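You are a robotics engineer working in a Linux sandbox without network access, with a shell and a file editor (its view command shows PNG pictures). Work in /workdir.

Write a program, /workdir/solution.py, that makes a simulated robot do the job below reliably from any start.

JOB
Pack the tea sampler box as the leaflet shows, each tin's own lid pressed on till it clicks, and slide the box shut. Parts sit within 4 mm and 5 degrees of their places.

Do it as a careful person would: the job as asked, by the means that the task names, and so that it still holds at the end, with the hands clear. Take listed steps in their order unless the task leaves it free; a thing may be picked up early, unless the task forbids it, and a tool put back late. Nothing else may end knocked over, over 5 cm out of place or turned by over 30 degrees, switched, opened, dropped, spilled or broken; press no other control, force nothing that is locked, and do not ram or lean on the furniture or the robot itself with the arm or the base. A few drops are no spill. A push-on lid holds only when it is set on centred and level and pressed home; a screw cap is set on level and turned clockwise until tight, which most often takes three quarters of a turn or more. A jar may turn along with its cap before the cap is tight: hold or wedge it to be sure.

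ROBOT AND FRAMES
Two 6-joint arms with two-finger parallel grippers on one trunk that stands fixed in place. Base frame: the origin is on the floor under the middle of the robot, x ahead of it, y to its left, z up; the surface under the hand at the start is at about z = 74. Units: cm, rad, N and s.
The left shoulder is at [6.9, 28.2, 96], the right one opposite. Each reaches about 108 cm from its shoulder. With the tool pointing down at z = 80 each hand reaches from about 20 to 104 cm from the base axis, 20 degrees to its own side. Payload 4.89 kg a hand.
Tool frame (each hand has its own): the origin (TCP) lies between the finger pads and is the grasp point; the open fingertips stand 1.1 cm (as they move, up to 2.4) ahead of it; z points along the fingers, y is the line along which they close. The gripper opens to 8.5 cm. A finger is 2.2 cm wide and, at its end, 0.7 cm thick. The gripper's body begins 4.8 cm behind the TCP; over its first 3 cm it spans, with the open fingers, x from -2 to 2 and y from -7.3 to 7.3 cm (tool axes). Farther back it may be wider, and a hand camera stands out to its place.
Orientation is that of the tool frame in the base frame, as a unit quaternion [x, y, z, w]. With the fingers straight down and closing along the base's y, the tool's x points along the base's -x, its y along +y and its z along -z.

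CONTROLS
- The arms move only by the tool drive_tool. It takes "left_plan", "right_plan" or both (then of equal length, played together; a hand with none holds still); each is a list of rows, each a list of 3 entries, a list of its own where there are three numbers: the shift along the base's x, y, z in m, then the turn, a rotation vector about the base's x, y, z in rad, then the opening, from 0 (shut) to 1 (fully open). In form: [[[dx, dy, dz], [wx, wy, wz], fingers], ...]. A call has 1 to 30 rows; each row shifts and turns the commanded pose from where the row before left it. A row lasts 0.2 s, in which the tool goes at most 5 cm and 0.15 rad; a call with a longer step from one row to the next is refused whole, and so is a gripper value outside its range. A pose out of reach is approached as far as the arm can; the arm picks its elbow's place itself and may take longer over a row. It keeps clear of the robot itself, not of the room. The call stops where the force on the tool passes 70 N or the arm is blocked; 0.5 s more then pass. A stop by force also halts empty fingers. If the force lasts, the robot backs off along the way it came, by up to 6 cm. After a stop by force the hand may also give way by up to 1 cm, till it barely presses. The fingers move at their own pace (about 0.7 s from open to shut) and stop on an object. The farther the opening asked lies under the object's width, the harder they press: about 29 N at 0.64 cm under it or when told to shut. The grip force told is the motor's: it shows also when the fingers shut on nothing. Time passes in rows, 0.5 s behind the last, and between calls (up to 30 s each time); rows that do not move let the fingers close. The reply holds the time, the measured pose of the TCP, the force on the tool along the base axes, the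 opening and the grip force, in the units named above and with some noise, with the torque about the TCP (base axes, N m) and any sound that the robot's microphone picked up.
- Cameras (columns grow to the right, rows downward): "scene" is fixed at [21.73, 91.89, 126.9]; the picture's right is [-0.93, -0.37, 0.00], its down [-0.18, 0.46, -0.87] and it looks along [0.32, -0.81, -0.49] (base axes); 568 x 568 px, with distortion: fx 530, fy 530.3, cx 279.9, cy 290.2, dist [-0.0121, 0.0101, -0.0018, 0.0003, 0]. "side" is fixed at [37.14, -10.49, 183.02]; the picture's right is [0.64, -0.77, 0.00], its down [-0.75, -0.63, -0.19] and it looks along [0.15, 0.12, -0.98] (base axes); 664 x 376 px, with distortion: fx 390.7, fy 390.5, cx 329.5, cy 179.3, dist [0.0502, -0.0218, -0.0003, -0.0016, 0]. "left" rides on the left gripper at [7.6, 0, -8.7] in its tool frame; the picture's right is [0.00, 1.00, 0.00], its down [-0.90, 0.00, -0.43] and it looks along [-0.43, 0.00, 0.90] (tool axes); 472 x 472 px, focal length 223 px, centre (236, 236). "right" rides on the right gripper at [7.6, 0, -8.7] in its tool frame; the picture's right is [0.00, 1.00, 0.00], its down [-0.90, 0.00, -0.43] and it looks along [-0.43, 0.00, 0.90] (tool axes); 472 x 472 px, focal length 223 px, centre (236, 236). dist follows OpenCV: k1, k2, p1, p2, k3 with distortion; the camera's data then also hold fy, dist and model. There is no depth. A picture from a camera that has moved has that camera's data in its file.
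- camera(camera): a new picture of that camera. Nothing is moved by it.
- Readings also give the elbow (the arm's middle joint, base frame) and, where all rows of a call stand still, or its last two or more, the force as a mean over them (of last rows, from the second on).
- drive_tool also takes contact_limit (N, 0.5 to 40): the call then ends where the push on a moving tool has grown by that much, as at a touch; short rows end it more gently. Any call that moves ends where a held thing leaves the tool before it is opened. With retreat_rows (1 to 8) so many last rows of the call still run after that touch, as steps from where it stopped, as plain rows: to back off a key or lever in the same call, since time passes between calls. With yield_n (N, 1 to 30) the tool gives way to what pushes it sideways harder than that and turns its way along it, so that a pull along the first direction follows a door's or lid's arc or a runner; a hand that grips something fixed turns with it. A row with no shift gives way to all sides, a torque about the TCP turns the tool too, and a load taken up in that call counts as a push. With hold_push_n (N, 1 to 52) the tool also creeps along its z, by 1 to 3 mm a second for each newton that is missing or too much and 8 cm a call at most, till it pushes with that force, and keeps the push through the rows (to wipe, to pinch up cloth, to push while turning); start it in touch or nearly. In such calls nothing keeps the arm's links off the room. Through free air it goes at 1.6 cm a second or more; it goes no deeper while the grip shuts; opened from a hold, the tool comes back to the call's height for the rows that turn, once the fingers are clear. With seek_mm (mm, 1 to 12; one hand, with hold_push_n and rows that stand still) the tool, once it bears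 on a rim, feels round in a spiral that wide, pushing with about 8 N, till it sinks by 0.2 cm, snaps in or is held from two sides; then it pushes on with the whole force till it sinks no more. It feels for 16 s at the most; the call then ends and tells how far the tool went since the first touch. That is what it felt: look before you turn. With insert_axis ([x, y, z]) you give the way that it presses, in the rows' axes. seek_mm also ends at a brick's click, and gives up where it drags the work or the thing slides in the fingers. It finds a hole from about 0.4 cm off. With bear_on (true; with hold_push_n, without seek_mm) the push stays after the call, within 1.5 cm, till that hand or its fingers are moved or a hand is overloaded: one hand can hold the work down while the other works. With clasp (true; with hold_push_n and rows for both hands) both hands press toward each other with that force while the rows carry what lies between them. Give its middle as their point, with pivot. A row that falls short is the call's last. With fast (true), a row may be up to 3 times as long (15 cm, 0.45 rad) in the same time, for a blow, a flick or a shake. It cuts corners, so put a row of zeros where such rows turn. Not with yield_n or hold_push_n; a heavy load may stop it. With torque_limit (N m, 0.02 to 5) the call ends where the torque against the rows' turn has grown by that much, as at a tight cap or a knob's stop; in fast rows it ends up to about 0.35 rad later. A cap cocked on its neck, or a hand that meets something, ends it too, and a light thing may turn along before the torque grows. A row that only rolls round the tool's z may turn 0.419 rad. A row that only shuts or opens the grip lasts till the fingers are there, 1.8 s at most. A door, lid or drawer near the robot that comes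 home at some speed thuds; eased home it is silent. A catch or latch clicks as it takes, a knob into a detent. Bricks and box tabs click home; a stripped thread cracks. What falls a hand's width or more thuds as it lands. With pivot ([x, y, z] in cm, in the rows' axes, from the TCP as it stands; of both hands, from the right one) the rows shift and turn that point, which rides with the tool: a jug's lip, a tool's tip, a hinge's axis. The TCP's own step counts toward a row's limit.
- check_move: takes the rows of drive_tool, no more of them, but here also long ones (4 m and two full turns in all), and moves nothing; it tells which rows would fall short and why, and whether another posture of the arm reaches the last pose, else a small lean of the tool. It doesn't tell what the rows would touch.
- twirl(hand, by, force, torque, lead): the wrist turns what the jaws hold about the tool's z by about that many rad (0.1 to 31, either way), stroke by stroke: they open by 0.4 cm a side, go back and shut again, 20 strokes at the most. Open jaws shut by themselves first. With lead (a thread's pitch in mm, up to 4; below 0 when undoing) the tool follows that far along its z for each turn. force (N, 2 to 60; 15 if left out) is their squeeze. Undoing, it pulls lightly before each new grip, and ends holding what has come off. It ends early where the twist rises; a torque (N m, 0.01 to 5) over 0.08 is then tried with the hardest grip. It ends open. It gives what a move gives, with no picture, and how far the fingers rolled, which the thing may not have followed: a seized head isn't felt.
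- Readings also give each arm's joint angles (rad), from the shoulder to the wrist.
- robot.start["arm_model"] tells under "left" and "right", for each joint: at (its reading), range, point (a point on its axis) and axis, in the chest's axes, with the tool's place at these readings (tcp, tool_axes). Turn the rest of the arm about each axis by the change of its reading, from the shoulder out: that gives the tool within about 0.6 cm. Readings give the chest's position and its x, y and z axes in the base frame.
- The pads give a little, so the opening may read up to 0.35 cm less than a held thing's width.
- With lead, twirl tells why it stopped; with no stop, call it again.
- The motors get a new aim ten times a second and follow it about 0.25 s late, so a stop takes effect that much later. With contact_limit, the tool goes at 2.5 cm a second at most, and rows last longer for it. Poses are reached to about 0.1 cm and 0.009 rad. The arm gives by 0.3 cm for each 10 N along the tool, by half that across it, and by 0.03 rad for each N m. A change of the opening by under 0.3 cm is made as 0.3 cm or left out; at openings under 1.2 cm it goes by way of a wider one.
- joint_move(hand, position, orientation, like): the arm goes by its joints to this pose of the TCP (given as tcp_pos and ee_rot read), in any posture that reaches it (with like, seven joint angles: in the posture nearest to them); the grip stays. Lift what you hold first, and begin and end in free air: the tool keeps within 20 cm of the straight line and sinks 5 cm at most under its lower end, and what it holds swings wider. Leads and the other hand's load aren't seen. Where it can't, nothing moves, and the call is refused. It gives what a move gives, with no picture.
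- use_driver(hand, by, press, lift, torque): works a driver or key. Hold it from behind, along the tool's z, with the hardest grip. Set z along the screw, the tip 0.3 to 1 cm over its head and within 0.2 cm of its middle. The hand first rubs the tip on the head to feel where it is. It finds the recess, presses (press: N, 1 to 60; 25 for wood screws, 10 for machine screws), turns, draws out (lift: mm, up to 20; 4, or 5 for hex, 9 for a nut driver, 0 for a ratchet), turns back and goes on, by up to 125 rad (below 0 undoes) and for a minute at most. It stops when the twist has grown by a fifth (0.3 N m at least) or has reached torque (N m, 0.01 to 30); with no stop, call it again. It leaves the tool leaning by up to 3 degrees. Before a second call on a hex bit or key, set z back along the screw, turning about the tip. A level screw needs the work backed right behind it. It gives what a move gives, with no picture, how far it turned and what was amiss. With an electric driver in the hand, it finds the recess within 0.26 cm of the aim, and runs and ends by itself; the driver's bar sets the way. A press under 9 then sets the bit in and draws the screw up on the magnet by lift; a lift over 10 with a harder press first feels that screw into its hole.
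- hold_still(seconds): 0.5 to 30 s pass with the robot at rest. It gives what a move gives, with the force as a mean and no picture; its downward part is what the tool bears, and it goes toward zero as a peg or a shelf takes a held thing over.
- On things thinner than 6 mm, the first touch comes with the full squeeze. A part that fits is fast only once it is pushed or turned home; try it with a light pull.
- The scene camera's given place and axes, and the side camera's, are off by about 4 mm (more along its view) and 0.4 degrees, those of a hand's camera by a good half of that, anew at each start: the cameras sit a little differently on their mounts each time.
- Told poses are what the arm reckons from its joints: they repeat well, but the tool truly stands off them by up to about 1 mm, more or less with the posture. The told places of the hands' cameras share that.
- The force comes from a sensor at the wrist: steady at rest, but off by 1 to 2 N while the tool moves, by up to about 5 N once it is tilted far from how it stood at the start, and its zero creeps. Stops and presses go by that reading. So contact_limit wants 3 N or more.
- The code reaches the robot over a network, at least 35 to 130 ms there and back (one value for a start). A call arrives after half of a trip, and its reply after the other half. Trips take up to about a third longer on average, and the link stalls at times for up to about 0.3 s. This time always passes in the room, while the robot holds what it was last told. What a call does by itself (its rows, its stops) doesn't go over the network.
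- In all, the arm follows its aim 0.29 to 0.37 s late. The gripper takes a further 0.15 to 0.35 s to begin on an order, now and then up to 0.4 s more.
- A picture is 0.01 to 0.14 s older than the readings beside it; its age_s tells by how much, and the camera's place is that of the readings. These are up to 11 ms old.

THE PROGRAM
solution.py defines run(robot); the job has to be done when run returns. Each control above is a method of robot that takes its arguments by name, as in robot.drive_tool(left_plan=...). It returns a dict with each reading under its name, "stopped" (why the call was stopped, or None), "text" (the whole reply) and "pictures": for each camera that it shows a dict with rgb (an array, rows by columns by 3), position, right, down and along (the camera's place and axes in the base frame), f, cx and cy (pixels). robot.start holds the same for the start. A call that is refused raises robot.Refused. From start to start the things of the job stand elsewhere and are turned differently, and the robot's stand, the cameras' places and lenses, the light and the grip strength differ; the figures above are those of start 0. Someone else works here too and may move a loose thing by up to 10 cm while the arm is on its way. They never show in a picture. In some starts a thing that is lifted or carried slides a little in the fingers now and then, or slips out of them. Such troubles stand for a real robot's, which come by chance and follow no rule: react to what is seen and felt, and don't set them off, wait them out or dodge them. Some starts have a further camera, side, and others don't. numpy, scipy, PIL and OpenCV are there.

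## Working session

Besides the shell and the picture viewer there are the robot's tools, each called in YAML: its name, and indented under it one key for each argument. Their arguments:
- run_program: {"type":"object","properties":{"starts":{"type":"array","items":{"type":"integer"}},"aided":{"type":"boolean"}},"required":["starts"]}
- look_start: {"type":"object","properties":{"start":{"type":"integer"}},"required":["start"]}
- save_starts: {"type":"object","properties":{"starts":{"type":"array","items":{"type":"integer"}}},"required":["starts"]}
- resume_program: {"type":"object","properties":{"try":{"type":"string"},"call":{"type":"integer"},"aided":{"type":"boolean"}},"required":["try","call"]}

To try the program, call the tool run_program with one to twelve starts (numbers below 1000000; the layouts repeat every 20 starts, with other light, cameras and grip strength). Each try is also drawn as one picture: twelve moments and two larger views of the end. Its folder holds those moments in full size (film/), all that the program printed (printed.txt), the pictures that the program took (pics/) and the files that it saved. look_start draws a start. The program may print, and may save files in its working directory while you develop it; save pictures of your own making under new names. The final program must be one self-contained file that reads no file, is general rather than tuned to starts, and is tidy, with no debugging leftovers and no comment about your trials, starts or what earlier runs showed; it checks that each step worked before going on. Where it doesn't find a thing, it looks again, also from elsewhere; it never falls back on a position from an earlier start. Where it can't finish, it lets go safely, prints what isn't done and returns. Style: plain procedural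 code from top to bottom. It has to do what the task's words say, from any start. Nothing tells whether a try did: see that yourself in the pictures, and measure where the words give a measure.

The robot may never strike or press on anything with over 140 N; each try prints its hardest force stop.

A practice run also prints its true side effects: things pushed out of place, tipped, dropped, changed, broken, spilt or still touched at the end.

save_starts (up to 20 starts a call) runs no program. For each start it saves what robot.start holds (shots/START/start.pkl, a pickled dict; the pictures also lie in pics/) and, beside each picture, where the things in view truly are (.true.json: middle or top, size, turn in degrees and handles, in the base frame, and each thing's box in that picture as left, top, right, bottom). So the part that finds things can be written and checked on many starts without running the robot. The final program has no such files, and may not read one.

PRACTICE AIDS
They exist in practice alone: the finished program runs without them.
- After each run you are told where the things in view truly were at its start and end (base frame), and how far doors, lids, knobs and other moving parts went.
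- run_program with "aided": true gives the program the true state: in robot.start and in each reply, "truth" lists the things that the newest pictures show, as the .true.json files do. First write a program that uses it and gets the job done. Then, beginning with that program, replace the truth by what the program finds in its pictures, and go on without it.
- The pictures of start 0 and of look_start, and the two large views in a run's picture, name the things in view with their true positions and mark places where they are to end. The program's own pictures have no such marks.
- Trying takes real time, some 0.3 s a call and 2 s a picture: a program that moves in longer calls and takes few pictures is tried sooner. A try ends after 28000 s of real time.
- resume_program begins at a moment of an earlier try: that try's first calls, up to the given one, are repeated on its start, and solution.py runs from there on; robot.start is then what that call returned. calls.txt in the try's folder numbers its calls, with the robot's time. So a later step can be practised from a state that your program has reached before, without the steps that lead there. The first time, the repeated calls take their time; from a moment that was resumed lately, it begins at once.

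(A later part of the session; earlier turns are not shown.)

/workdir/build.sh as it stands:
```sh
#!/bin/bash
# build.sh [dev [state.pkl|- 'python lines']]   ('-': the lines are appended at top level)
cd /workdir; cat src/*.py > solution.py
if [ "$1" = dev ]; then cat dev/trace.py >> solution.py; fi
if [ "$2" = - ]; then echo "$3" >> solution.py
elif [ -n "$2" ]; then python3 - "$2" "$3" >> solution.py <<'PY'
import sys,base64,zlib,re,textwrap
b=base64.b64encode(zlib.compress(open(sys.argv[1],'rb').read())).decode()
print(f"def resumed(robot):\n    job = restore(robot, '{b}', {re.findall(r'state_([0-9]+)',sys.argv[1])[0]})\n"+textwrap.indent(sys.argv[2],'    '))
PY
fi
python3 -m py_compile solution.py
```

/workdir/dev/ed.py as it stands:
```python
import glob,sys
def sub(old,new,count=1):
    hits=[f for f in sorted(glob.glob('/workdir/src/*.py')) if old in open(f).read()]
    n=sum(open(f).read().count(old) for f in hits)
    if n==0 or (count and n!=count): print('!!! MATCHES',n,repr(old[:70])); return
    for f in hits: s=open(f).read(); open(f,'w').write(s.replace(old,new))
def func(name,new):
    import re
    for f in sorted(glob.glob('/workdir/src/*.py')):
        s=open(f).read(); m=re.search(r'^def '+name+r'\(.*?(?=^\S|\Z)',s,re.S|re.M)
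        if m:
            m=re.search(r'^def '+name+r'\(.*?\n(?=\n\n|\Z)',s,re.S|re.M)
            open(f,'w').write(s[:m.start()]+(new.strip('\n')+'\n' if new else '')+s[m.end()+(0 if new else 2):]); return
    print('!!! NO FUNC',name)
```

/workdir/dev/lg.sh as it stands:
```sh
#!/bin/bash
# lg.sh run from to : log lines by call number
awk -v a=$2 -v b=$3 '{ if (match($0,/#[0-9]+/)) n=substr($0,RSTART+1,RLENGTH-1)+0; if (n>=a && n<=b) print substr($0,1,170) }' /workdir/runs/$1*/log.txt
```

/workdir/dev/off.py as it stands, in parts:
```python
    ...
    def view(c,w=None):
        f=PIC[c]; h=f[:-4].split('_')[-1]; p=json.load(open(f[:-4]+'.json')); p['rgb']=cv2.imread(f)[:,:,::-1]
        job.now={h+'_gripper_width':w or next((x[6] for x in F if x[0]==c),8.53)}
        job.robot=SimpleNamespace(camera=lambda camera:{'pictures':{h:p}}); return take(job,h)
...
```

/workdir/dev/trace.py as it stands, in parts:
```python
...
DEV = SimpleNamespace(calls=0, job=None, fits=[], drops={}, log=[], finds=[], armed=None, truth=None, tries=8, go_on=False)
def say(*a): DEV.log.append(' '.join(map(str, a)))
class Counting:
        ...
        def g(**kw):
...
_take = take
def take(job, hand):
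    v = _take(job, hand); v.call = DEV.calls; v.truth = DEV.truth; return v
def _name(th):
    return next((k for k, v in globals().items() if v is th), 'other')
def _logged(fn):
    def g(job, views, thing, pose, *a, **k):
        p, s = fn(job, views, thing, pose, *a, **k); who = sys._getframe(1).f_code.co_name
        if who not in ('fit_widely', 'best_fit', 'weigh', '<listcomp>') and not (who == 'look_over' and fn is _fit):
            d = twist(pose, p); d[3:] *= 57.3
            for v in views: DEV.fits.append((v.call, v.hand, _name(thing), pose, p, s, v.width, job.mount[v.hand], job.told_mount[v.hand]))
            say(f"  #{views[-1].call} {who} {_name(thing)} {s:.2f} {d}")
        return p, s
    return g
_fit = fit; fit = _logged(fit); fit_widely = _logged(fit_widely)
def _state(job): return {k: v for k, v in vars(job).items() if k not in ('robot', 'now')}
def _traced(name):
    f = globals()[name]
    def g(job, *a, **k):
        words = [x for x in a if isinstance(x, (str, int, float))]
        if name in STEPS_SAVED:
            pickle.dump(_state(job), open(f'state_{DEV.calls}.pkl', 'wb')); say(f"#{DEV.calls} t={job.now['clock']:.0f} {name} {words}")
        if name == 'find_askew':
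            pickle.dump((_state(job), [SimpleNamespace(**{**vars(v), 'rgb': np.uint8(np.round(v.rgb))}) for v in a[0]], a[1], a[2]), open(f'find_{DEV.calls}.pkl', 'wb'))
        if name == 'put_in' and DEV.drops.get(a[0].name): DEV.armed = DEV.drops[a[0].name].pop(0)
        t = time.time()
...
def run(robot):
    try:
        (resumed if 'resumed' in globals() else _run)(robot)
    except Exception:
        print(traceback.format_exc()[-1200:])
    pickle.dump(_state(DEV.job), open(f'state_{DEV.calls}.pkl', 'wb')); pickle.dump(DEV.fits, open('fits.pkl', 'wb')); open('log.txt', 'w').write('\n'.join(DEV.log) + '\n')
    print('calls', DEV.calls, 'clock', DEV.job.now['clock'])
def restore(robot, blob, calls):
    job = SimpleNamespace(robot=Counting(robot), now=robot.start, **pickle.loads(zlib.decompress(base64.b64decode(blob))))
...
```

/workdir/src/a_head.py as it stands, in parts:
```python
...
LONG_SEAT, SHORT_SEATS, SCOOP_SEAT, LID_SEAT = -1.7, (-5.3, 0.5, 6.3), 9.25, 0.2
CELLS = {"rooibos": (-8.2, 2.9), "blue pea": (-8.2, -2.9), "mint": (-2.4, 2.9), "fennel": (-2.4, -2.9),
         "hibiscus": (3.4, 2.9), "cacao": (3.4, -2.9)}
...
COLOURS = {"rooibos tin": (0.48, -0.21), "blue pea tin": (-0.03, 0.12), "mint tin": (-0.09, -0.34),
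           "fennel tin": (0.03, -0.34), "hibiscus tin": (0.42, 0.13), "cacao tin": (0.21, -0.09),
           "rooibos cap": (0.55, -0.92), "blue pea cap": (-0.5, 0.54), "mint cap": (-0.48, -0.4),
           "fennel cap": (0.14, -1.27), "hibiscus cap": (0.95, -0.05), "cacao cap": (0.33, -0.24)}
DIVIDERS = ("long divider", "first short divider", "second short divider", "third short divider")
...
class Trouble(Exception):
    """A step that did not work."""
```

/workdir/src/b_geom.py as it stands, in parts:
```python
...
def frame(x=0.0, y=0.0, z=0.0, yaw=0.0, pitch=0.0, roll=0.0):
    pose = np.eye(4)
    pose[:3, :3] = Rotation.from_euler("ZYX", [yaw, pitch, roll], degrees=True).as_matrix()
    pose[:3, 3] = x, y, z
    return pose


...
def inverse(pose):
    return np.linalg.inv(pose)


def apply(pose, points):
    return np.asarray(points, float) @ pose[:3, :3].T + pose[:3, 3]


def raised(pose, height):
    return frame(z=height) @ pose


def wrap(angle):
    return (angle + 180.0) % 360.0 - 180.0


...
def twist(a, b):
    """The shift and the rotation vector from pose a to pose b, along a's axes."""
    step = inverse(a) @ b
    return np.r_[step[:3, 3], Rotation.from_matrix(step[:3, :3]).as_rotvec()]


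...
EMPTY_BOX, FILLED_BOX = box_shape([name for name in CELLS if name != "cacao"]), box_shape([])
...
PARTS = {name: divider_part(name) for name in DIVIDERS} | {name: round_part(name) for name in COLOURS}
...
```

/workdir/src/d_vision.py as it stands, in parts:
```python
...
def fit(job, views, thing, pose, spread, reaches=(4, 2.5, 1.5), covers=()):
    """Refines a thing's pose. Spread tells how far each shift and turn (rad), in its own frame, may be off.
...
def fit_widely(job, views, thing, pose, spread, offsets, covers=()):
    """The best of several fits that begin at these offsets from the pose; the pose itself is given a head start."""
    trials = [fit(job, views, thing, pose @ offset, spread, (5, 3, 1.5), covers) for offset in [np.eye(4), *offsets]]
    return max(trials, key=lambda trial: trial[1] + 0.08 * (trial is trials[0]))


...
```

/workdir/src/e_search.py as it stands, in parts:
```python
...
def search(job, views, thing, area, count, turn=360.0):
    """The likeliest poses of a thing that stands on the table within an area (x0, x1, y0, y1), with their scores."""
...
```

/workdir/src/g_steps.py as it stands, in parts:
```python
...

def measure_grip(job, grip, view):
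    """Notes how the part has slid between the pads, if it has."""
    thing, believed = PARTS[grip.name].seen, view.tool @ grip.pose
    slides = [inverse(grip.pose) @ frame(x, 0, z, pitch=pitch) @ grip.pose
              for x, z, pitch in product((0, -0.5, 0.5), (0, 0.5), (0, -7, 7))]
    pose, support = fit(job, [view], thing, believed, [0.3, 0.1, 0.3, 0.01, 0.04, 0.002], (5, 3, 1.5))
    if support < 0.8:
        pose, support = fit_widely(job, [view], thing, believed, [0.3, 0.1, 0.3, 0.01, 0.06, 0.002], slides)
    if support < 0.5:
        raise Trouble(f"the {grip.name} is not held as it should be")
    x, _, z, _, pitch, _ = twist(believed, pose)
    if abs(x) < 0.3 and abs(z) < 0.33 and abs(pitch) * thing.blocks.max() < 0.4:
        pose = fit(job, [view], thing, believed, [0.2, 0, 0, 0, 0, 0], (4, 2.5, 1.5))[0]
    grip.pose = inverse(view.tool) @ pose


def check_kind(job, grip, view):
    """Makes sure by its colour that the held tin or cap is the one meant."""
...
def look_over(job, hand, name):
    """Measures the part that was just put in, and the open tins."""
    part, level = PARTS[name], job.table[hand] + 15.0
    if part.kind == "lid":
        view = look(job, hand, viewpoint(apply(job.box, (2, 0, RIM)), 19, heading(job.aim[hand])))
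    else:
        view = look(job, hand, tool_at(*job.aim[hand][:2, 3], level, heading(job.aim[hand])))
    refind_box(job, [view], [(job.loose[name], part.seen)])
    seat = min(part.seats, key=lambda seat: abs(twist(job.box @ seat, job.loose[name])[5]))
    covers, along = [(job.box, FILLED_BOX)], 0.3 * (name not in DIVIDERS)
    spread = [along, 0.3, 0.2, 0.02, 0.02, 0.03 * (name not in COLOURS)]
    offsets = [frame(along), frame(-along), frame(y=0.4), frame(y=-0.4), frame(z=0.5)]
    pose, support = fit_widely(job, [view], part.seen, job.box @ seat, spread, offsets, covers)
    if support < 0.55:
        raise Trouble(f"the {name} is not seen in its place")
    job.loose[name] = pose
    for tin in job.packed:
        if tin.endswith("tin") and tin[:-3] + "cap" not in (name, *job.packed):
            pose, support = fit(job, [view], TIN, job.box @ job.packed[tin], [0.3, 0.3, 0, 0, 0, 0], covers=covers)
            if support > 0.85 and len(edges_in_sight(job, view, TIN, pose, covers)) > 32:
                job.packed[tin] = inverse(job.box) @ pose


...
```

View /workdir/v/a.png

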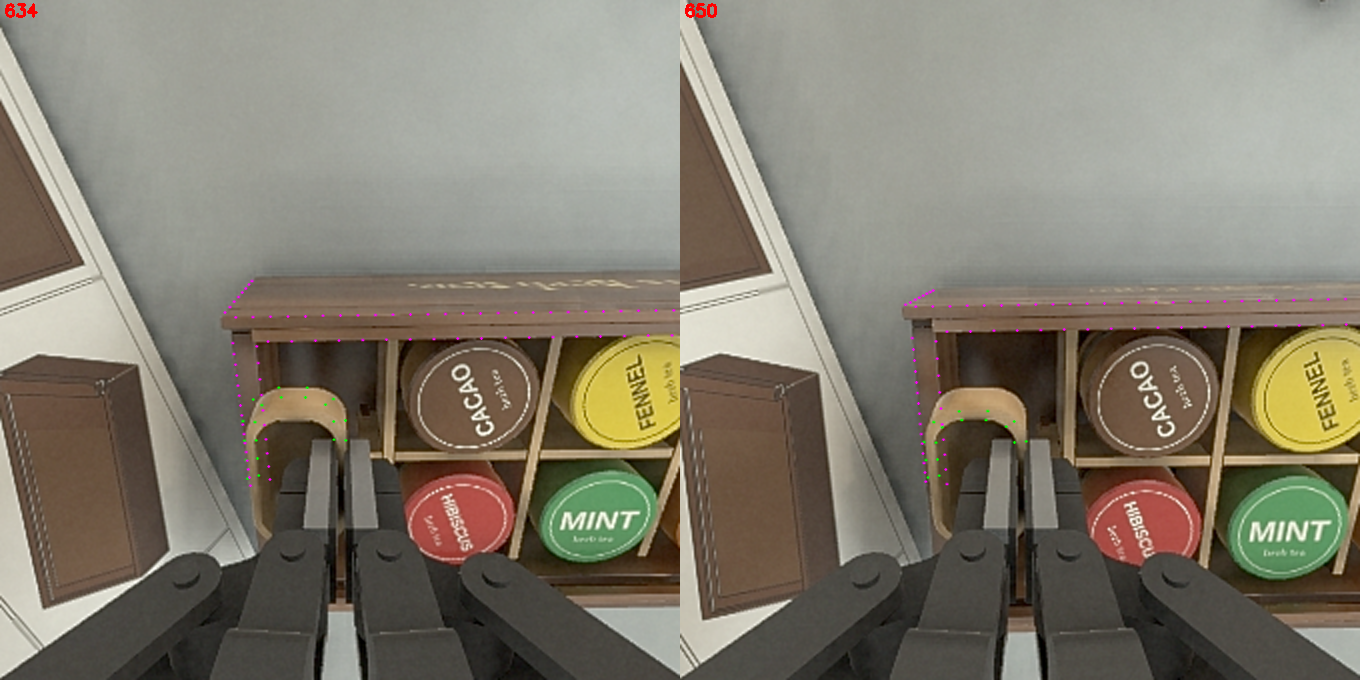

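```bash
cd /workdir; for k in LONG SHORT TIN CAP SCOOP; do echo == $k; grep -H "measure_grip $k" runs/01[1-6]*/log.txt | sed 's/runs.//; s/.log.txt://; s/measure_grip//' | awk '{print}' | python3 -c "
import sys,re,numpy as np
L=[l.rstrip() for l in sys.stdin]
R=[(l,float(re.search(r' ([01]\.\d\d) \[',l).group(1)),np.array(l.split('[')[1].strip(']').split(),float)) for l in L]
A=np.array([r[2] for r in R]); S=np.array([r[1] for r in R])
print(len(R),'support',np.percentile(S,[0,10,50]).round(2),'mean',A.mean(0).round(2),'sd',A.std(0).round(2))
for l,s,a in R:
    if s<0.7 or np.abs(a[:3]).max()>0.3 or np.abs(a[3:]).max()>2.5: print('  ',l[:110])
"; done
```

```text
== LONG
20 support [0.62 0.85 0.92] mean [ 0.   -0.   -0.01 -0.04 -0.29  0.  ] sd [0.07 0.01 0.04 0.12 0.67 0.03]
   016_start1  #61  LONG 0.62 [ 0.01  0.   -0.    0.    0.   -0.  ]
== SHORT
66 support [0.54 0.9  0.96] mean [-0.01  0.    0.03 -0.03  0.23 -0.  ] sd [0.14 0.01 0.06 0.07 0.84 0.  ]
   012_start2  #162  SHORT 0.54 [-0.29  0.01 -0.08 -0.04  1.47 -0.  ]
   012_start2  #162  SHORT 1.00 [ 0.92  0.02  0.09  0.05 -3.3  -0.01]
   015_start0  #82  SHORT 0.92 [-0.25 -0.    0.13  0.05  3.89 -0.  ]
   015_start3  #123  SHORT 0.96 [-0.2  -0.    0.07 -0.18  2.72  0.  ]
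== TIN
112 support [0.64 0.77 0.96] mean [-0.03  0.    0.02 -0.01 -0.03  0.  ] sd [0.05 0.   0.06 0.04 0.48 0.  ]
   015_start3  #541  TIN 0.64 [-0.07  0.    0.    0.    0.    0.  ]
   015_start3  #589  TIN 0.65 [-0.1  0.   0.   0.   0.   0. ]
   016_start3  #150  TIN 0.65 [ 0.03  0.    0.   -0.    0.   -0.  ]
   016_start3  #166  TIN 0.69 [-0.03  0.   -0.   -0.    0.   -0.  ]
   016_start3  #181  TIN 0.69 [-0.07  0.    0.    0.    0.    0.  ]
   016_start3  #212  TIN 0.65 [-0.06  0.   -0.   -0.   -0.    0.  ]
== CAP
122 support [0.36 0.74 0.93] mean [-0.01  0.   -0.   -0.02  1.09  0.  ] sd [0.06 0.01 0.05 0.07 1.48 0.  ]
   013_start4  #327  CAP 0.97 [ 0.08 -0.    0.    0.02 -4.84  0.  ]
   013_start4  #411  CAP 0.36 [-0.25 -0.02 -0.05 -0.05  1.12  0.  ]
   013_start4  #411  CAP 0.43 [-0.27 -0.01 -0.07 -0.1   1.97  0.  ]
   013_start4  #468  CAP 0.75 [-0.1   0.   -0.11 -0.07  3.45  0.  ]
   013_start4  #468  CAP 0.77 [-0.12  0.   -0.13 -0.07  3.69  0.  ]
   013_start4  #500  CAP 0.75 [-0.02 -0.    0.04 -0.12  3.04  0.  ]
   013_start4  #500  CAP 0.75 [-0.03 -0.    0.03 -0.11  3.25  0.  ]
   013_start4  #531  CAP 0.67 [-0.02 -0.    0.05  0.    3.19 -0.  ]
   013_start4  #531  CAP 0.68 [-0.03 -0.    0.04  0.    3.47 -0.  ]
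   013_start4  #615  CAP 0.73 [-0.15  0.01 -0.14 -0.09  3.43  0.  ]
   013_start4  #615  CAP 0.73 [-0.16  0.01 -0.15 -0.09  3.73  0.  ]
   013_start4  #765  CAP 0.75 [-0.12  0.01 -0.15 -0.09  3.38  0.  ]
   013_start4  #765  CAP 0.77 [-0.13  0.01 -0.16 -0.08  3.62  0.  ]
   013_start4  #797  CAP 0.81 [ 0.01  0.    0.09 -0.09  3.22  0.  ]
   013_start4  #828  CAP 0.80 [-0.05 -0.01  0.02 -0.04  3.39  0.  ]
   013_start4  #911  CAP 0.81 [-0.12  0.02 -0.12 -0.11  3.4   0.  ]
   013_start4  #943  CAP 0.77 [-0.02 -0.    0.02 -0.12  2.89  0.  ]
   013_start4  #943  CAP 0.77 [-0.03 -0.    0.01 -0.11  3.11  0.  ]
   013_start4  #974  CAP 0.74 [-0.02 -0.01  0.06 -0.07  2.7   0.  ]
   013_start4  #974  CAP 0.76 [-0.02 -0.01  0.06 -0.06  3.02  0.  ]
   013_start4  #1062  CAP 0.74 [-0.14 -0.   -0.15 -0.02  3.3   0.  ]
   013_start4  #1062  CAP 0.75 [-0.15 -0.   -0.16 -0.    3.5   0.  ]
   013_start4  #1094  CAP 0.75 [-0.02  0.    0.04 -0.03  3.12  0.  ]
   013_start4  #1094  CAP 0.75 [-0.03  0.    0.02 -0.    3.4   0.  ]
   013_start4  #1129  CAP 0.80 [ 0.01  0.01  0.12 -0.1   3.52  0.  ]
   013_start4  #1129  CAP 0.78 [-0.01  0.01  0.11 -0.08  4.01  0.  ]
   013_start4  #1213  CAP 0.77 [-0.11  0.02 -0.11 -0.11  3.37  0.  ]
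   013_start4  #1213  CAP 0.77 [-0.13  0.02 -0.13 -0.09  3.61  0.  ]
   013_start4  #1244  CAP 0.75 [-0.01 -0.    0.03 -0.12  2.67  0.  ]
   013_start4  #1244  CAP 0.77 [-0.02 -0.    0.02 -0.12  2.85  0.  ]
   013_start4  #1277  CAP 0.69 [-0.02 -0.01  0.02  0.01  2.49 -0.  ]
   013_start4  #1277  CAP 0.70 [-0.03 -0.01  0.    0.02  2.77 -0.  ]
== SCOOP
13 support [0.42 0.6  0.77] mean [-0.01 -0.01  0.01 -0.03 -0.19  0.01] sd [0.12 0.01 0.14 0.13 2.89 0.01]
   013_start2  #372  SCOOP 0.42 [-0.01  0.   -0.    0.   -0.    0.  ]
   016_start1  #634  SCOOP 0.62 [ 0.   -0.01  0.02  0.01  0.09 -0.  ]
   016_start1  #634  SCOOP 0.78 [ 0.33 -0.    0.32  0.    7.25  0.  ]
   016_start1  #650  SCOOP 0.60 [-0.   -0.01 -0.03  0.   -0.12  0.  ]
   016_start1  #650  SCOOP 0.72 [-0.26 -0.02 -0.34  0.   -7.3   0.  ]
```

```bash
cd /workdir; cat > /tmp/e.py <<'EOF'
exec(open('dev/ed.py').read())
func('measure_grip','''
def measure_grip(job, grip, view):
    """Notes how the part has slid between the pads, if it has."""
    thing, believed = PARTS[grip.name].seen, view.tool @ grip.pose
    slides = [inverse(grip.pose) @ frame(x, 0, z, pitch=pitch) @ grip.pose
              for x, z, pitch in product((0, -0.5, 0.5), (0, 0.5), (0, -7, 7))]
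    pose, support = fit(job, [view], thing, believed, [0.3, 0.1, 0.3, 0.01, 0.04, 0.002], (5, 3, 1.5))
    if support < 0.8:
        slid, better = fit_widely(job, [view], thing, believed, [0.3, 0.1, 0.3, 0.01, 0.06, 0.002], slides)
        if better < 0.45:
            raise Trouble(f"the {grip.name} is not held as it should be")
        pose = slid if better > support + 0.22 else pose
    x, _, z, _, pitch, _ = twist(believed, pose)
    if abs(x) < 0.3 and abs(z) < 0.33 and abs(pitch) * thing.blocks.max() < 0.4:
        pose = fit(job, [view], thing, believed, [0.2, 0, 0, 0, 0, 0], (4, 2.5, 1.5))[0]
    grip.pose = inverse(view.tool) @ pose
''')
sub('''    covers, along = [(job.box, FILLED_BOX)], 0.3 * (name not in DIVIDERS)
    spread = [along, 0.3, 0.2, 0.02, 0.02, 0.03 * (name not in COLOURS)]
    offsets = [frame(along), frame(-along), frame(y=0.4), frame(y=-0.4), frame(z=0.5)]
    pose, support = fit_widely(job, [view], part.seen, job.box @ seat, spread, offsets, covers)
''','''    spread = [0, 0.3, 0.2, 0.02, 0.02, 0.03] if name in DIVIDERS else [0.3, 0.3, 0, 0, 0, 0.03 * (name not in COLOURS)]
    offsets, covers = [frame(spread[0]), frame(-spread[0]), frame(y=0.4), frame(y=-0.4)], [(job.box, FILLED_BOX)]
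    pose, support = fit_widely(job, [view], part.seen, raised(job.box @ seat, 0.2 * (part.kind == "cap")), spread,
                               offsets + [frame(z=0.7)], covers)
''')
EOF
python3 /tmp/e.py
python3 - <<'EOF'
s=open('/workdir/dev/trace.py').read()
s=s.replace('''    v = _take(job, hand); v.call = DEV.calls; v.truth = DEV.truth; return v
''','''    v = _take(job, hand); v.call = DEV.calls; v.truth = DEV.truth
    if v.truth: true_places(v.truth)
    return v
DEV.told = {}
def true_places(truth):
    b = next((t for t in truth if t['name'] == 'sampler box'), None)
    if b is None: return
    B = inverse(frame(*b['centre'][:2], 74, b['yaw'])); out = []
    for t in truth:
        p = apply(B, t['centre']); n = t['name']
        if n == 'sampler box' or abs(p[0]) > 12 or abs(p[1]) > 7 or p[2] > 6.5: continue
        if n[:-4] in CELLS: g = CELLS[n[:-4]]
        elif n == 'long divider': g = (LONG_SEAT, 0)
        elif n == 'short divider': g = (min(SHORT_SEATS, key=lambda s: abs(s - p[0])), 0); n += str(g[0])
        elif n == 'caddy scoop': g = (9.2, 0)
        elif n == 'sliding lid': g = (.2, 0)
        else: continue
        d = np.r_[p[:2] - g, p[2]]
        if n not in DEV.told or np.abs(DEV.told[n] - d).max() > 0.12:
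            DEV.told[n] = d; out.append(f"{n} ({d[0]:.2f} {d[1]:.2f} z{d[2]:.1f} t{t['tilt']}" + (f" y{wrap(t['yaw'] - b['yaw']):.0f})" if n[:-4] not in CELLS else ")"))
        DEV.last = getattr(DEV, 'last', {}); DEV.last[n] = (d, t['tilt'])
    if out: say(f"  #{DEV.calls} TRUE", '; '.join(out))
''')
s=s.replace('''    print('calls', DEV.calls, 'clock', DEV.job.now['clock'])''','''    print('calls', DEV.calls, 'clock', DEV.job.now['clock'])
    if hasattr(DEV, 'last'): print('off:', ' '.join(f"{n[:3]}{n[-3:]} {np.hypot(*d[:2]):.2f}" for n, (d, t) in DEV.last.items() if np.hypot(*d[:2]) > 0.25 or t > 2))''')
open('/workdir/dev/trace.py','w').write(s)
EOF
./build.sh dev
```

```text
(no output)
```

run_program:
  starts: [61,47,48,50]
  aided: true

```text
start 61: the program ran to its end; ended at 6796 s after 3738 calls; force stops 0; side effects: none; picture: runs/017_start61/film.png
truly, at the start (base frame, cm): sampler box middle [73.3, -10.3, 77.1], turned -14.0 degrees; long divider middle [66.0, -30.6, 76.4], turned -75.0 degrees; short divider middle [54.4, -33.6, 76.4], turned -75.0 degrees; short divider middle [58.3, -32.6, 76.4], turned -75.0 degrees; short divider middle [62.1, -31.5, 76.4], turned -75.0 degrees; rooibos tin middle [78.6, 4.5, 75.9], turned -28.0 degrees; mint tin middle [71.1, 37.4, 75.9], turned 148.0 degrees; hibiscus tin middle [68.6, 5.1, 75.9], turned 153.0 degrees; blue pea tin middle [93.9, 21.8, 75.9], turned 131.0 degrees; fennel tin middle [61.7, 26.0, 75.9], turned -144.0 degrees; cacao tin middle [83.5, 16.7, 75.9], turned -36.0 degrees; caddy scoop middle [81.0, -29.1, 74.9], turned -94.0 degrees; sliding lid middle [50.3, -8.0, 74.9], turned -85.0 degrees; rooibos lid middle [49.9, 24.6, 74.6], turned 159.0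 degrees; mint lid middle [75.9, 23.3, 74.6], turned -90.0 degrees; hibiscus lid middle [46.1, 15.1, 74.6], turned -159.0 degrees
truly, at the end (base frame, cm): sampler box middle [72.4, -9.9, 77.1], turned -74.0 degrees; long divider middle [71.9, -8.3, 76.4], turned -74.0 degrees; short divider middle [74.1, -16.0, 76.4], turned 16.0 degrees; short divider middle [72.5, -10.4, 76.4], turned 16.0 degrees; short divider middle [70.9, -4.8, 76.4], turned 16.0 degrees; rooibos tin middle [72.5, -1.0, 76.5], turned 2.0 degrees; mint tin middle [74.3, -6.8, 76.5], turned -12.0 degrees; hibiscus tin middle [76.1, -12.4, 76.5], turned -10.0 degrees; blue pea tin middle [67.0, -2.8, 76.5], turned -71.0 degrees; fennel tin middle [68.8, -8.4, 76.5], turned 54.0 degrees; cacao tin middle [70.5, -14.0, 76.5], turned -41.0 degrees; caddy scoop middle [74.9, -18.9, 75.5], turned -71.0 degrees; sliding lid middle [72.5, -10.1, 80.1], turned -74.0 degrees; rooibos lid middle [72.5, -1.0, 78.2], turned 39.0 degrees; mint lid middle [74.3, -6.8, 78.2], turned 107.0 degrees; hibiscus lid middle [76.1, -12.4, 78.2], turned 39.0 degrees
Trying again: the fingers missed the cacao tin.
Trying again: the fingers missed the cacao tin.
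Trying again: the fingers missed the cacao tin.
Trying again: the cacao tin has to be laid down and taken again.
Trying again: the sliding lid does not sit right.
Trying again: the fingers cannot get at the sliding lid.
Trying again: the fingers cannot get at the sliding lid.
Trying again: the fingers cannot get at the sliding lid.
Trying again: the fingers cannot get at the sliding lid.
Trying again: the fingers missed the sliding lid.
Giving up: cannot find the sliding lid.
Not packed: sliding lid.
calls 3738 clock 6795.6
off: rootin 0.48 blutin 0.35 roolid 0.48

start 47: the program ran to its end; ended at 575 s after 385 calls; force stops 0; side effects: none; picture: runs/017_start47/film.png
truly, at the start (base frame, cm): sampler box middle [57.0, 0.1, 77.1], turned -73.0 degrees; long divider middle [43.4, -23.1, 76.4], turned -88.0 degrees; short divider middle [31.4, -23.4, 76.4], turned -88.0 degrees; short divider middle [35.4, -23.3, 76.4], turned -88.0 degrees; short divider middle [39.4, -23.2, 76.4], turned -88.0 degrees; rooibos tin middle [57.2, 23.8, 75.9], turned 67.0 degrees; mint tin middle [70.5, 19.7, 75.9], turned -165.0 degrees; hibiscus tin middle [33.4, 22.8, 75.9], turned 88.0 degrees; blue pea tin middle [49.2, 33.3, 75.9], turned -150.0 degrees; fennel tin middle [45.1, 22.2, 75.9], turned 9.0 degrees; cacao tin middle [64.1, 33.8, 75.9], turned 12.0 degrees; caddy scoop middle [61.0, -20.9, 74.9], turned -123.0 degrees; sliding lid middle [35.7, 5.3, 74.9], turned -104.0 degrees; rooibos lid middle [45.5, 45.9, 74.6], turned -100.0 degrees; mint lid middle [29.6, 37.4, 74.6], turned -15.0 degrees; hibiscus lid middle [33.4, 29.4, 74.6], turned -96.0 degrees
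truly, at the end (base frame, cm): sampler box middle [57.0, 0.2, 77.1], turned -73.0 degrees; long divider middle [56.5, 1.9, 76.4], turned -73.0 degrees; short divider middle [58.8, -5.8, 76.4], turned -163.0 degrees; short divider middle [57.1, -0.2, 76.4], turned -163.0 degrees; short divider middle [55.4, 5.3, 76.4], turned -163.0 degrees; rooibos tin middle [57.5, 8.9, 76.5], turned 124.0 degrees; mint tin middle [59.1, 3.4, 76.5], turned -150.0 degrees; hibiscus tin middle [60.8, -2.2, 76.5], turned 104.0 degrees; blue pea tin middle [52.0, 7.2, 76.5], turned -179.0 degrees; fennel tin middle [53.6, 1.7, 76.5], turned 26.0 degrees; cacao tin middle [55.3, -3.8, 76.5], turned 26.0 degrees; caddy scoop middle [61.0, -20.9, 74.9], turned -123.0 degrees; sliding lid middle [35.7, 5.3, 74.9], turned -104.0 degrees; rooibos lid middle [57.5, 8.9, 78.2], turned -41.0 degrees; mint lid middle [29.6, 37.4, 74.6], turned -15.0 degrees; hibiscus lid middle [33.4, 29.4, 74.6], turned -96.0 degrees
Trying again: the blue pea cap is not where it was.
Trying again: the left hand cannot reach its goal.
Giving up: the left hand cannot reach its goal.
Not packed: mint cap, fennel cap, hibiscus cap, cacao cap, scoop, sliding lid.
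calls 385 clock 575.1
off:

start 48: the program ran to its end; ended at 188 s after 121 calls; force stops 0; side effects: none; picture: runs/017_start48/film.png
truly, at the start (base frame, cm): sampler box middle [61.9, -11.0, 77.1], turned 72.0 degrees; long divider middle [47.9, -32.2, 76.4], turned -95.0 degrees; short divider middle [35.9, -31.1, 76.4], turned -95.0 degrees; short divider middle [39.9, -31.4, 76.4], turned -95.0 degrees; short divider middle [43.9, -31.8, 76.4], turned -95.0 degrees; rooibos tin middle [34.1, 24.5, 75.9], turned -138.0 degrees; mint tin middle [77.3, 26.9, 75.9], turned 78.0 degrees; hibiscus tin middle [67.7, 21.7, 75.9], turned 34.0 degrees; blue pea tin middle [64.6, 8.4, 75.9], turned 160.0 degrees; fennel tin middle [58.2, 16.0, 75.9], turned -87.0 degrees; cacao tin middle [49.0, 38.3, 75.9], turned -65.0 degrees; caddy scoop middle [60.2, -28.0, 74.9], turned 85.0 degrees; sliding lid middle [40.9, -5.3, 74.9], turned -85.0 degrees; rooibos lid middle [69.4, 33.3, 74.6], turned -94.0 degrees; mint lid middle [58.6, 33.0, 74.6], turned -87.0 degrees; hibiscus lid middle [39.1, 40.1, 74.6], turned -133.0 degrees
truly, at the end (base frame, cm): sampler box middle [61.9, -11.0, 77.1], turned 72.0 degrees; long divider middle [61.4, -12.6, 76.4], turned 72.0 degrees; short divider middle [36.0, -31.4, 76.4], turned -95.0 degrees; short divider middle [62.0, -10.5, 76.4], turned -18.0 degrees; short divider middle [60.3, -16.0, 76.4], turned -18.0 degrees; rooibos tin middle [34.1, 24.5, 75.9], turned -138.0 degrees; mint tin middle [77.3, 26.9, 75.9], turned 78.0 degrees; hibiscus tin middle [67.7, 21.7, 75.9], turned 34.0 degrees; blue pea tin middle [64.6, 8.4, 75.9], turned 160.0 degrees; fennel tin middle [58.2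, 16.0, 75.9], turned -87.0 degrees; cacao tin middle [49.0, 38.3, 75.9], turned -65.0 degrees; caddy scoop middle [60.2, -28.0, 74.9], turned 85.0 degrees; sliding lid middle [40.9, -5.3, 74.9], turned -85.0 degrees; rooibos lid middle [69.4, 33.3, 74.6], turned -94.0 degrees; mint lid middle [58.6, 33.0, 74.6], turned -87.0 degrees; hibiscus lid middle [39.1, 40.1, 74.6], turned -133.0 degrees
Trying again: the third short divider slipped out of the fingers.
Giving up: the right hand was stopped: stopped in row 1 (right hand): the held thing left the tool; the commanded pose is now the measured one.
Not packed: third short divider, rooibos tin, blue pea tin, mint tin, fennel tin, hibiscus tin, cacao tin, rooibos cap, blue pea cap, mint cap, fennel cap, hibiscus cap, cacao cap, scoop, sliding lid.
calls 121 clock 188.4
off:

start 50: the program ran to its end; ended at 709 s after 454 calls; force stops 0; side effects: none; picture: runs/017_start50/film.png
truly, at the start (base frame, cm): sampler box middle [61.7, 3.1, 77.1], turned 88.0 degrees; long divider middle [60.6, -21.4, 76.4], turned -106.0 degrees; short divider middle [49.1, -18.0, 76.4], turned -106.0 degrees; short divider middle [52.9, -19.1, 76.4], turned -106.0 degrees; short divider middle [56.8, -20.2, 76.4], turned -106.0 degrees; rooibos tin middle [64.1, 41.8, 75.9], turned 73.0 degrees; mint tin middle [75.2, 27.0, 75.9], turned 165.0 degrees; hibiscus tin middle [76.4, 35.0, 75.9], turned -151.0 degrees; blue pea tin middle [76.0, 8.1, 75.9], turned -87.0 degrees; fennel tin middle [59.6, 51.8, 75.9], turned 138.0 degrees; cacao tin middle [72.3, 43.2, 75.9], turned -110.0 degrees; caddy scoop middle [44.4, -33.4, 74.9], turned -52.0 degrees; sliding lid middle [45.4, 4.0, 74.9], turned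 -90.0 degrees; rooibos lid middle [58.5, 21.7, 74.6], turned 53.0 degrees; mint lid middle [46.2, 22.6, 74.6], turned 93.0 degrees; hibiscus lid middle [52.5, 30.5, 74.6], turned 166.0 degrees
truly, at the end (base frame, cm): sampler box middle [61.7, 3.1, 77.1], turned 88.0 degrees; long divider middle [61.6, 1.3, 76.4], turned 88.0 degrees; short divider middle [49.1, -18.0, 76.4], turned -106.0 degrees; short divider middle [52.9, -19.1, 76.4], turned -106.0 degrees; short divider middle [61.4, -2.2, 76.4], turned 178.0 degrees; rooibos tin middle [64.1, 41.8, 75.9], turned 73.0 degrees; mint tin middle [75.2, 27.0, 75.9], turned 165.0 degrees; hibiscus tin middle [76.4, 35.0, 75.9], turned -151.0 degrees; blue pea tin middle [76.0, 8.1, 75.9], turned -87.0 degrees; fennel tin middle [59.6, 51.8, 75.9], turned 138.0 degrees; cacao tin middle [72.3, 43.2, 75.9], turned -110.0 degrees; caddy scoop middle [44.4, -33.4, 74.9], turned -52.0 degrees; sliding lid middle [45.4, 4.0, 74.9], turned -90.0 degrees; rooibos lid middle [58.5, 21.7, 74.6], turned 53.0 degrees; mint lid middle [46.2, 22.6, 74.6], turned 93.0 degrees; hibiscus lid middle [52.5, 30.5, 74.6], turned 166.0 degrees
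Trying again: the first short divider does not sit right.
Trying again: the fingers cannot get at the first short divider.
Trying again: the fingers cannot get at the first short divider.
Trying again: the fingers cannot get at the first short divider.
Trying again: the fingers cannot get at the first short divider.
Trying again: the fingers cannot get at the first short divider.
Trying again: the fingers cannot get at the first short divider.
Trying again: the fingers cannot get at the first short divider.
Giving up: cannot pack the first short divider.
Not packed: first short divider, second short divider, third short divider, rooibos tin, blue pea tin, mint tin, fennel tin, hibiscus tin, cacao tin, rooibos cap, blue pea cap, mint cap, fennel cap, hibiscus cap, cacao cap, scoop, sliding lid.
calls 454 clock 709.4
off:
```

```bash
cd /workdir; echo ==50; dev/lg.sh 017_start50 70 150 | head -50; echo ==48; dev/lg.sh 017_start48 105 130; echo ==47; dev/lg.sh 017_start47 255 390 | head -50
```

```text
==50
  #74 TRUE long divider (-0.10 0.04 z2.4 t0 y0)
  #74 refind_box FILLED_BOX 0.89 [-0.    0.    0.    0.    0.   -0.01]
  #74 look_over LONG 0.67 [-0.    0.02 -0.02 -0.13  0.2   0.  ]
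#74 t=119 pack ['first short divider']
  #76 spot SHORT 0.94 [0.02 0.04 0.   0.   0.   0.03]
  #79 r lim 5.0 box[-25.05   4.5    5.1 ] F[-0.5 -0.3  0.4] w1.89  
  #80 r fingers -0.40 -> 0.39 grip 21.9
  #81 r lim 10.0 box[-25.07   4.51   6.74] F[-0.3 -0.5 -0.6] w0.39  
  #84 measure_grip SHORT 0.96 [-0.08  0.    0.14 -0.06  1.02 -0.  ]
  #84 measure_grip SHORT 0.88 [ 0.08  0.    0.    0.   -0.   -0.  ]
  #84 refind_box FILLED_BOX 0.83 [ 0.03 -0.08  0.    0.    0.   -0.04]
  #86 r lim 4.0 box[-5.9   1.7   9.09] F[-0.8 -1.2  0.5] w0.39  
  #87 r lim 6.0 box[-5.41  1.79  9.1 ] F[-0.8 -0.8 -0.2] w0.39  
  #92 r lim 6.0 box[-5.33  1.8   5.1 ] F[-0.9 -0.5  0.5] w0.39 row 14 (right hand): TOUCH 
  #97 TRUE short divider-5.3 (-0.01 0.11 z2.4 t0 y90)
  #97 refind_box FILLED_BOX 0.92 [-0.04  0.03  0.    0.    0.   -0.26]
  #97 look_over SHORT 0.96 [-0.   -0.03  0.76 -0.33 -0.    0.35]
#97 t=151 relocate ['first short divider']
#97 t=151 survey []
  box [61.61  2.97 74.  ] 87.8 lost {'first short divider'}
  #147 refind_box FILLED_BOX 0.75 [ 0.09 -0.06  0.    0.    0.   -0.11]
  #147 found 9s 0.53 base[61.4  -2.28 76.5 ] box[-5.35  0.05  2.47] tilt 0 yaw 88
#147 t=218 fetch_askew ['right', 'first short divider']
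  pinches 0 0s []
  #147 TROUBLE in fetch_askew: the fingers cannot get at the first short divider
#147 t=218 relocate ['first short divider']
#147 t=218 survey []
  box [61.61  2.96 74.  ] 87.7 lost {'first short divider'}
==48
  #108 r lim 6.0 box[0.51 1.71 5.  ] F[-1.2 -1.3  5. ] w0.41  
  #113 TRUE short divider0.5 (0.01 0.06 z2.4 t0 y-90)
  #113 refind_box FILLED_BOX 0.92 [0.02 0.   0.   0.   0.   0.03]
  #113 look_over SHORT 1.00 [ 0.    0.02  0.02 -0.02 -0.04 -0.05]
#113 t=174 pack ['third short divider']
  #115 spot SHORT 1.00 [-0.01  0.1   0.    0.    0.    0.23]
  #117 r lim 5.0 box[-25.5   18.81   5.09] F[-1.2  0.1 -0.2] w1.87  
  #118 r fingers -0.40 -> 0.41 grip 28.4
  #119 r lim 10.0 box[-25.51  18.78   6.73] F[-0.7 -1.   0. ] w0.0  
  #119 TROUBLE in fetch: the third short divider slipped out of the fingers
#119 t=184 relocate ['third short divider']
#119 t=184 survey []
  #120 r lim None box[-25.53  18.81   7.1 ] F[-0.6 -0.7  0.1] w0.0 row 1 (right hand): the held thing left the tool 
  #120 TROUBLE in survey: the right hand was stopped: stopped in row 1 (right hand): the held thing left the tool; the commanded pose is now the measured one
==47
  #256 l lim 4.0 box[-8.23  2.93  7.36] F[0.2 1.1 1.9] w0.0 row 8 (left hand): TOUCH 
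  #257 l lim 35.0 box[-8.2   3.01  7.25] F[0.2 1.3 3.4] w0.0 row 10 (left hand): TOUCH snap
#258 t=396 pack ['blue pea cap']
  #260 TRUE rooibos lid (-0.00 0.03 z4.2 t0)
  #260 spot CAP 0.10 [0.02 0.42 0.   0.   0.   0.  ]
  #260 TROUBLE in fetch: the blue pea cap is not where it was
#260 t=400 relocate ['blue pea cap']
#260 t=400 survey []
  box [56.97  0.29 74.02] -73.1 lost set()
  #310 refind_box FILLED_BOX 0.00 [ 0.  0.  0.  0.  0. -0.]
  #310 found 7s 0.57 base[30.46 52.87 74.64] box[-58.02 -10.06   0.63] tilt 0 yaw -58
  #312 spot CAP 0.70 [0.07 0.03 0.   0.   0.   0.  ]
  #314 l lim 5.0 box[-58.29  -9.25   2.25] F[1.1 1.1 1.2] w6.31  
  #315 l fingers 4.05 -> 4.83 grip 38.2
  #318 measure_grip CAP 0.97 [-0.11  0.01  0.01  0.14  0.87 -0.  ]
  #318 measure_grip CAP 0.96 [-0.1 -0.   0.   0.  -0.  -0. ]
  kind blue pea cap {'rooi': 2.01, 'blue': 0.04, 'mint': 1.08, 'fenn': 2.16, 'hibi': 1.73, 'caca': 1.27} 1.0
  #318 refind_box FILLED_BOX 0.99 [ 0.19  0.    0.    0.    0.   -0.04]
  #320 l lim 4.0 box[-7.61 -2.17  6.88] F[0.5 0.5 0.6] w4.83  
  #321 l lim 4.0 box[-7.54 -2.09  6.78] F[0.6 0.7 0.1] w4.83 row 2 (left hand): TOUCH 
  #323 l lim 4.0 box[-7.42 -2.15  7.4 ] F[-0.3  1.4 -0.1] w4.83  
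  #324 l lim 4.0 box[-7.46 -2.13  6.97] F[0.5 0.2 1.1] w4.83 row 3 (left hand): TOUCH 
  #326 l lim 4.0 box[-7.76 -2.17  7.36] F[0.3 0.3 0.4] w4.83  
  #327 l lim 4.0 box[-7.7  -2.11  6.62] F[ 0.1 -0.6  3.5] w4.83  
  #332 TRUE blue pea tin (-0.08 0.10 z2.5 t0)
  #332 refind_box FILLED_BOX 0.96 [-0.12  0.04  0.    0.    0.   -0.2 ]
  #332 look_over CAP 0.72 [-0.03  0.16  0.    0.    0.   -0.  ]
  #335 l lim 4.0 box[-8.3  -2.74  7.81] F[0.5 0.9 0.1] w0.0 row 7 (left hand): TOUCH 
  #336 l lim 35.0 box[-8.3  -2.77  7.25] F[1.1 0.7 3. ] w0.0 row 12 (left hand): TOUCH snap
#337 t=513 pack ['mint cap']
  #343 TROUBLE in fetch: the left hand cannot reach its goal
#343 t=520 relocate ['mint cap']
#343 t=520 survey []
  #346 TRUE blue pea tin (0.04 0.17 z2.5 t0)
  box [56.96  0.4  74.02] -73.3 lost set()
  #384 TROUBLE in relocate: the left hand cannot reach its goal
```

```bash
cd /workdir; grep -n "TROUBLE\|found\|pinches\|handover\|turn \|TRUE\|pack \[" runs/017_start61/log.txt | cut -c1-210 | head -90
```

```text
3:#54 t=87 pack ['long divider']
13:  #73 TRUE long divider (-0.05 -0.02 z2.4 t0 y0)
16:#73 t=116 pack ['first short divider']
27:  #94 TRUE short divider-5.3 (0.04 0.03 z2.4 t0 y90)
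30:#94 t=149 pack ['second short divider']
41:  #118 TRUE short divider0.5 (0.01 0.02 z2.4 t0 y90)
44:#118 t=188 pack ['third short divider']
55:  #143 TRUE short divider6.3 (-0.02 0.02 z2.4 t0 y90)
58:#143 t=228 pack ['rooibos tin']
67:  #158 TRUE rooibos tin (-0.17 0.06 z2.5 t0)
70:#158 t=252 pack ['blue pea tin']
79:  #176 TRUE blue pea tin (-0.05 0.02 z2.5 t0)
82:#176 t=287 pack ['mint tin']
91:  #194 TRUE mint tin (-0.17 -0.04 z2.5 t0)
94:#194 t=318 pack ['fennel tin']
103:  #211 TRUE fennel tin (-0.17 -0.01 z2.5 t0)
106:#211 t=348 pack ['hibiscus tin']
115:  #227 TRUE hibiscus tin (-0.10 -0.02 z2.5 t0)
118:#227 t=375 pack ['cacao tin']
121:  #234 TROUBLE in fetch: the fingers missed the cacao tin
126:  #277 found 13s 0.67 base[88.78 10.73 75.63] box[10.07 24.08  1.57] tilt 0 yaw -1
128:  pinches 68 0s best 0.45 w4.6
129:  handover 0s None
131:  #283 TROUBLE in fetch_askew: the fingers missed the cacao tin
136:  #327 found 12s 0.66 base[88.77 10.73 75.61] box[10.07 24.08  1.56] tilt 0 yaw -20
138:  pinches 103 1s best 0.60 w4.6
139:  handover 0s None
141:  #331 TROUBLE in fetch_askew: the fingers missed the cacao tin
146:  #378 found 13s 0.64 base[88.77 10.73 75.63] box[10.04 24.08  1.57] tilt 0 yaw 11
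148:  pinches 111 1s best 0.71 w4.6
149:  handover 0s None
153:  #384 TROUBLE in fetch_askew: the cacao tin has to be laid down and taken again
159:  #439 found 10s 0.66 base[ 42.43 -39.82  75.65] box[-22.56 -36.2    1.57] tilt 0 yaw 19
168:  #457 TRUE cacao tin (-0.10 0.01 z2.5 t0)
171:#457 t=765 pack ['rooibos cap']
181:  #476 TRUE short divider-5.3 (-0.04 -0.09 z2.4 t0 y90); mint tin (-0.05 -0.11 z2.5 t0); hibiscus tin (0.02 -0.09 z2.5 t0); blue pea tin (0.07 -0.05 z2.5 t0); cacao tin (0.02 -0.06 z2.5 t0); rooibos lid (-0
186:#481 t=807 pack ['blue pea cap']
187:  #483 TRUE rooibos tin (-0.02 -0.11 z2.5 t0); rooibos lid (-0.02 -0.11 z4.2 t0)
201:#503 t=843 pack ['mint cap']
211:  #521 TRUE rooibos tin (-0.14 -0.03 z2.5 t0); rooibos lid (-0.14 -0.03 z4.2 t0); mint lid (-0.14 -0.13 z4.4 t0)
216:#526 t=881 pack ['fennel cap']
217:  #528 TRUE mint lid (-0.05 -0.11 z4.2 t0)
233:#555 t=929 pack ['hibiscus cap']
234:  #557 TRUE fennel tin (0.05 -0.06 z2.5 t0)
244:  #576 TRUE hibiscus lid (-0.10 -0.02 z4.4 t0)
249:#581 t=972 pack ['cacao cap']
250:  #583 TRUE hibiscus lid (0.02 -0.09 z4.2 t0)
264:#602 t=1010 pack ['scoop']
273:  #621 TRUE long divider (0.03 0.10 z2.4 t0 y0); short divider6.3 (0.10 -0.05 z2.4 t0 y90); short divider-5.3 (0.04 0.03 z2.4 t0 y90); blue pea tin (-0.05 0.02 z2.5 t0); caddy scoop (0.19 -0.03 z1.5 t0 y3)
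277:  turn -60
284:  #634 TRUE short divider-5.3 (-0.04 -0.13 z2.4 t0 y90); rooibos tin (-0.36 -0.45 z2.5 t0); blue pea tin (-0.11 -0.33 z2.5 t0); fennel tin (-0.13 -0.12 z2.5 t0); rooibos lid (-0.36 -0.45 z4.2 t0)
286:#634 t=1068 pack ['sliding lid']
297:  #662 TRUE long divider (0.02 -0.04 z2.4 t2 y0); sliding lid (0.02 0.04 z6.1 t0 y0)
304:  #712 found 19s 0.25 base[72.31 -9.75 81.01] box[-0.14  0.04  6.95] tilt 178 yaw 106
306:  #737 found 21s 0.22 base[70.83 -7.84 74.23] box[-2.39 -0.87  0.18] tilt 3 yaw 106
308:  #762 found 20s 0.23 base[71.31 -7.9  74.22] box[-2.18 -0.38  0.16] tilt 0 yaw 106
310:  #789 found 22s 0.25 base[72.61 -9.88 74.86] box[0.03 0.31 0.8 ] tilt 0 yaw -74
312:  #816 found 22s 0.18 base[99.05  0.67 74.28] box[-2.66 28.58  0.22] tilt 0 yaw -0
314:  #841 found 24s 0.14 base[ 62.64 -31.34  74.8 ] box[ 17.95 -15.21   0.74] tilt 0 yaw 15
316:  #866 found 18s 0.20 base[ 75.28 -12.38  74.86] box[3.27 2.17 0.8 ] tilt 0 yaw -60
318:  #893 found 13s 0.18 base[ 33.52 -20.66  74.16] box[ -0.28 -40.11   0.1 ] tilt 0 yaw 90
320:  #918 found 10s 0.15 base[ 62.42 -31.68  75.56] box[ 18.33 -15.36   1.51] tilt 180 yaw 10
322:  #945 found 11s 0.23 base[ 87.86 -24.24  79.97] box[18.07 11.01  5.92] tilt 90 yaw 96
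324:  #970 found 11s 0.18 base[37.02  5.09 79.35] box[-23.75 -30.48   5.3 ] tilt 112 yaw 90
326:  #995 found 8s 0.14 base[ 62.5  -31.    74.19] box[ 17.66 -15.04   0.14] tilt 0 yaw 15
328:  #1022 found 9s 0.19 base[95.92  4.95 75.63] box[-8.31 26.62  1.57] tilt 180 yaw 118
330:  #1047 found 9s 0.14 base[43.26 27.31 79.47] box[-43.67 -18.16   5.39] tilt 53 yaw 89
332:  #1074 found 7s 0.18 base[ 61.97 -31.59  74.23] box[ 18.08 -15.67   0.15] tilt 0 yaw 15
334:  #1099 found 8s 0.18 base[33.53 38.89 74.27] box[-57.42 -24.48   0.2 ] tilt 0 yaw -90
336:  #1124 found 7s 0.18 base[69.85 57.87 74.23] box[-66.13  15.56   0.15] tilt 0 yaw 0
338:  #1149 found 8s 0.19 base[57.08 57.86 74.25] box[-69.49   3.24   0.17] tilt 0 yaw 0
340:  #1174 found 8s 0.19 base[49.25 63.49 75.62] box[-76.99  -2.82   1.54] tilt 180 yaw -90
342:  pinches 0 0s []
343:  #1175 TROUBLE in fetch_askew: the fingers cannot get at the sliding lid
348:  #1224 found 19s 0.26 base[72.3  -9.73 81.03] box[-0.17  0.03  6.97] tilt 179 yaw 106
350:  #1251 found 19s 0.21 base[72.76 -9.68 81.09] box[-0.06  0.47  7.03] tilt 178 yaw 106
352:  #1276 found 18s 0.24 base[ 71.82 -10.39  74.75] box[ 0.36 -0.6   0.7 ] tilt 0 yaw -74
354:  #1303 found 18s 0.25 base[72.12 -9.97 80.79] box[-0.02 -0.19  6.73] tilt 2 yaw 106
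356:  #1328 found 17s 0.21 base[73.41 -9.23 74.83] box[-0.3   1.19  0.77] tilt 0 yaw 106
358:  #1353 found 19s 0.15 base[ 62.63 -31.36  74.77] box[ 17.94 -15.23   0.71] tilt 0 yaw 15
360:  #1378 found 15s 0.21 base[72.34 -8.84 80.96] box[-0.94  0.33  6.9 ] tilt 7 yaw 109
362:  #1405 found 17s 0.18 base[ 33.52 -20.7   74.18] box[ -0.17 -40.12   0.12] tilt 0 yaw 90
364:  #1430 found 13s 0.20 base[ 62.8  -32.23  74.24] box[ 18.96 -15.1    0.18] tilt 0 yaw 15
366:  #1455 found 13s 0.16 base[33.51 16.46 74.23] box[-35.77 -30.14   0.18] tilt 0 yaw -90
368:  #1482 found 12s 0.16 base[ 60.09 -26.95  75.6 ] box[ 13.11 -16.39   1.55] tilt 180 yaw 114
370:  #1507 found 10s 0.19 base[95.67  4.71 75.63] box[-7.74 26.42  1.55] tilt 180 yaw 114
372:  #1532 found 9s 0.10 base[ 63.62 -30.73  74.23] box[ 17.67 -13.85   0.17] tilt 0 yaw -165
374:  #1557 found 9s 0.13 base[42.55 22.99 79.97] box[-39.71 -20.02   5.89] tilt 90 yaw 87
376:  #1582 found 7s 0.21 base[ 62.57 -31.37  74.17] box[ 18.   -14.99   0.1 ] tilt 1 yaw 16
378:  #1607 found 8s 0.17 base[33.56 21.53 74.24] box[-40.66 -29.08   0.16] tilt 0 yaw 90
```

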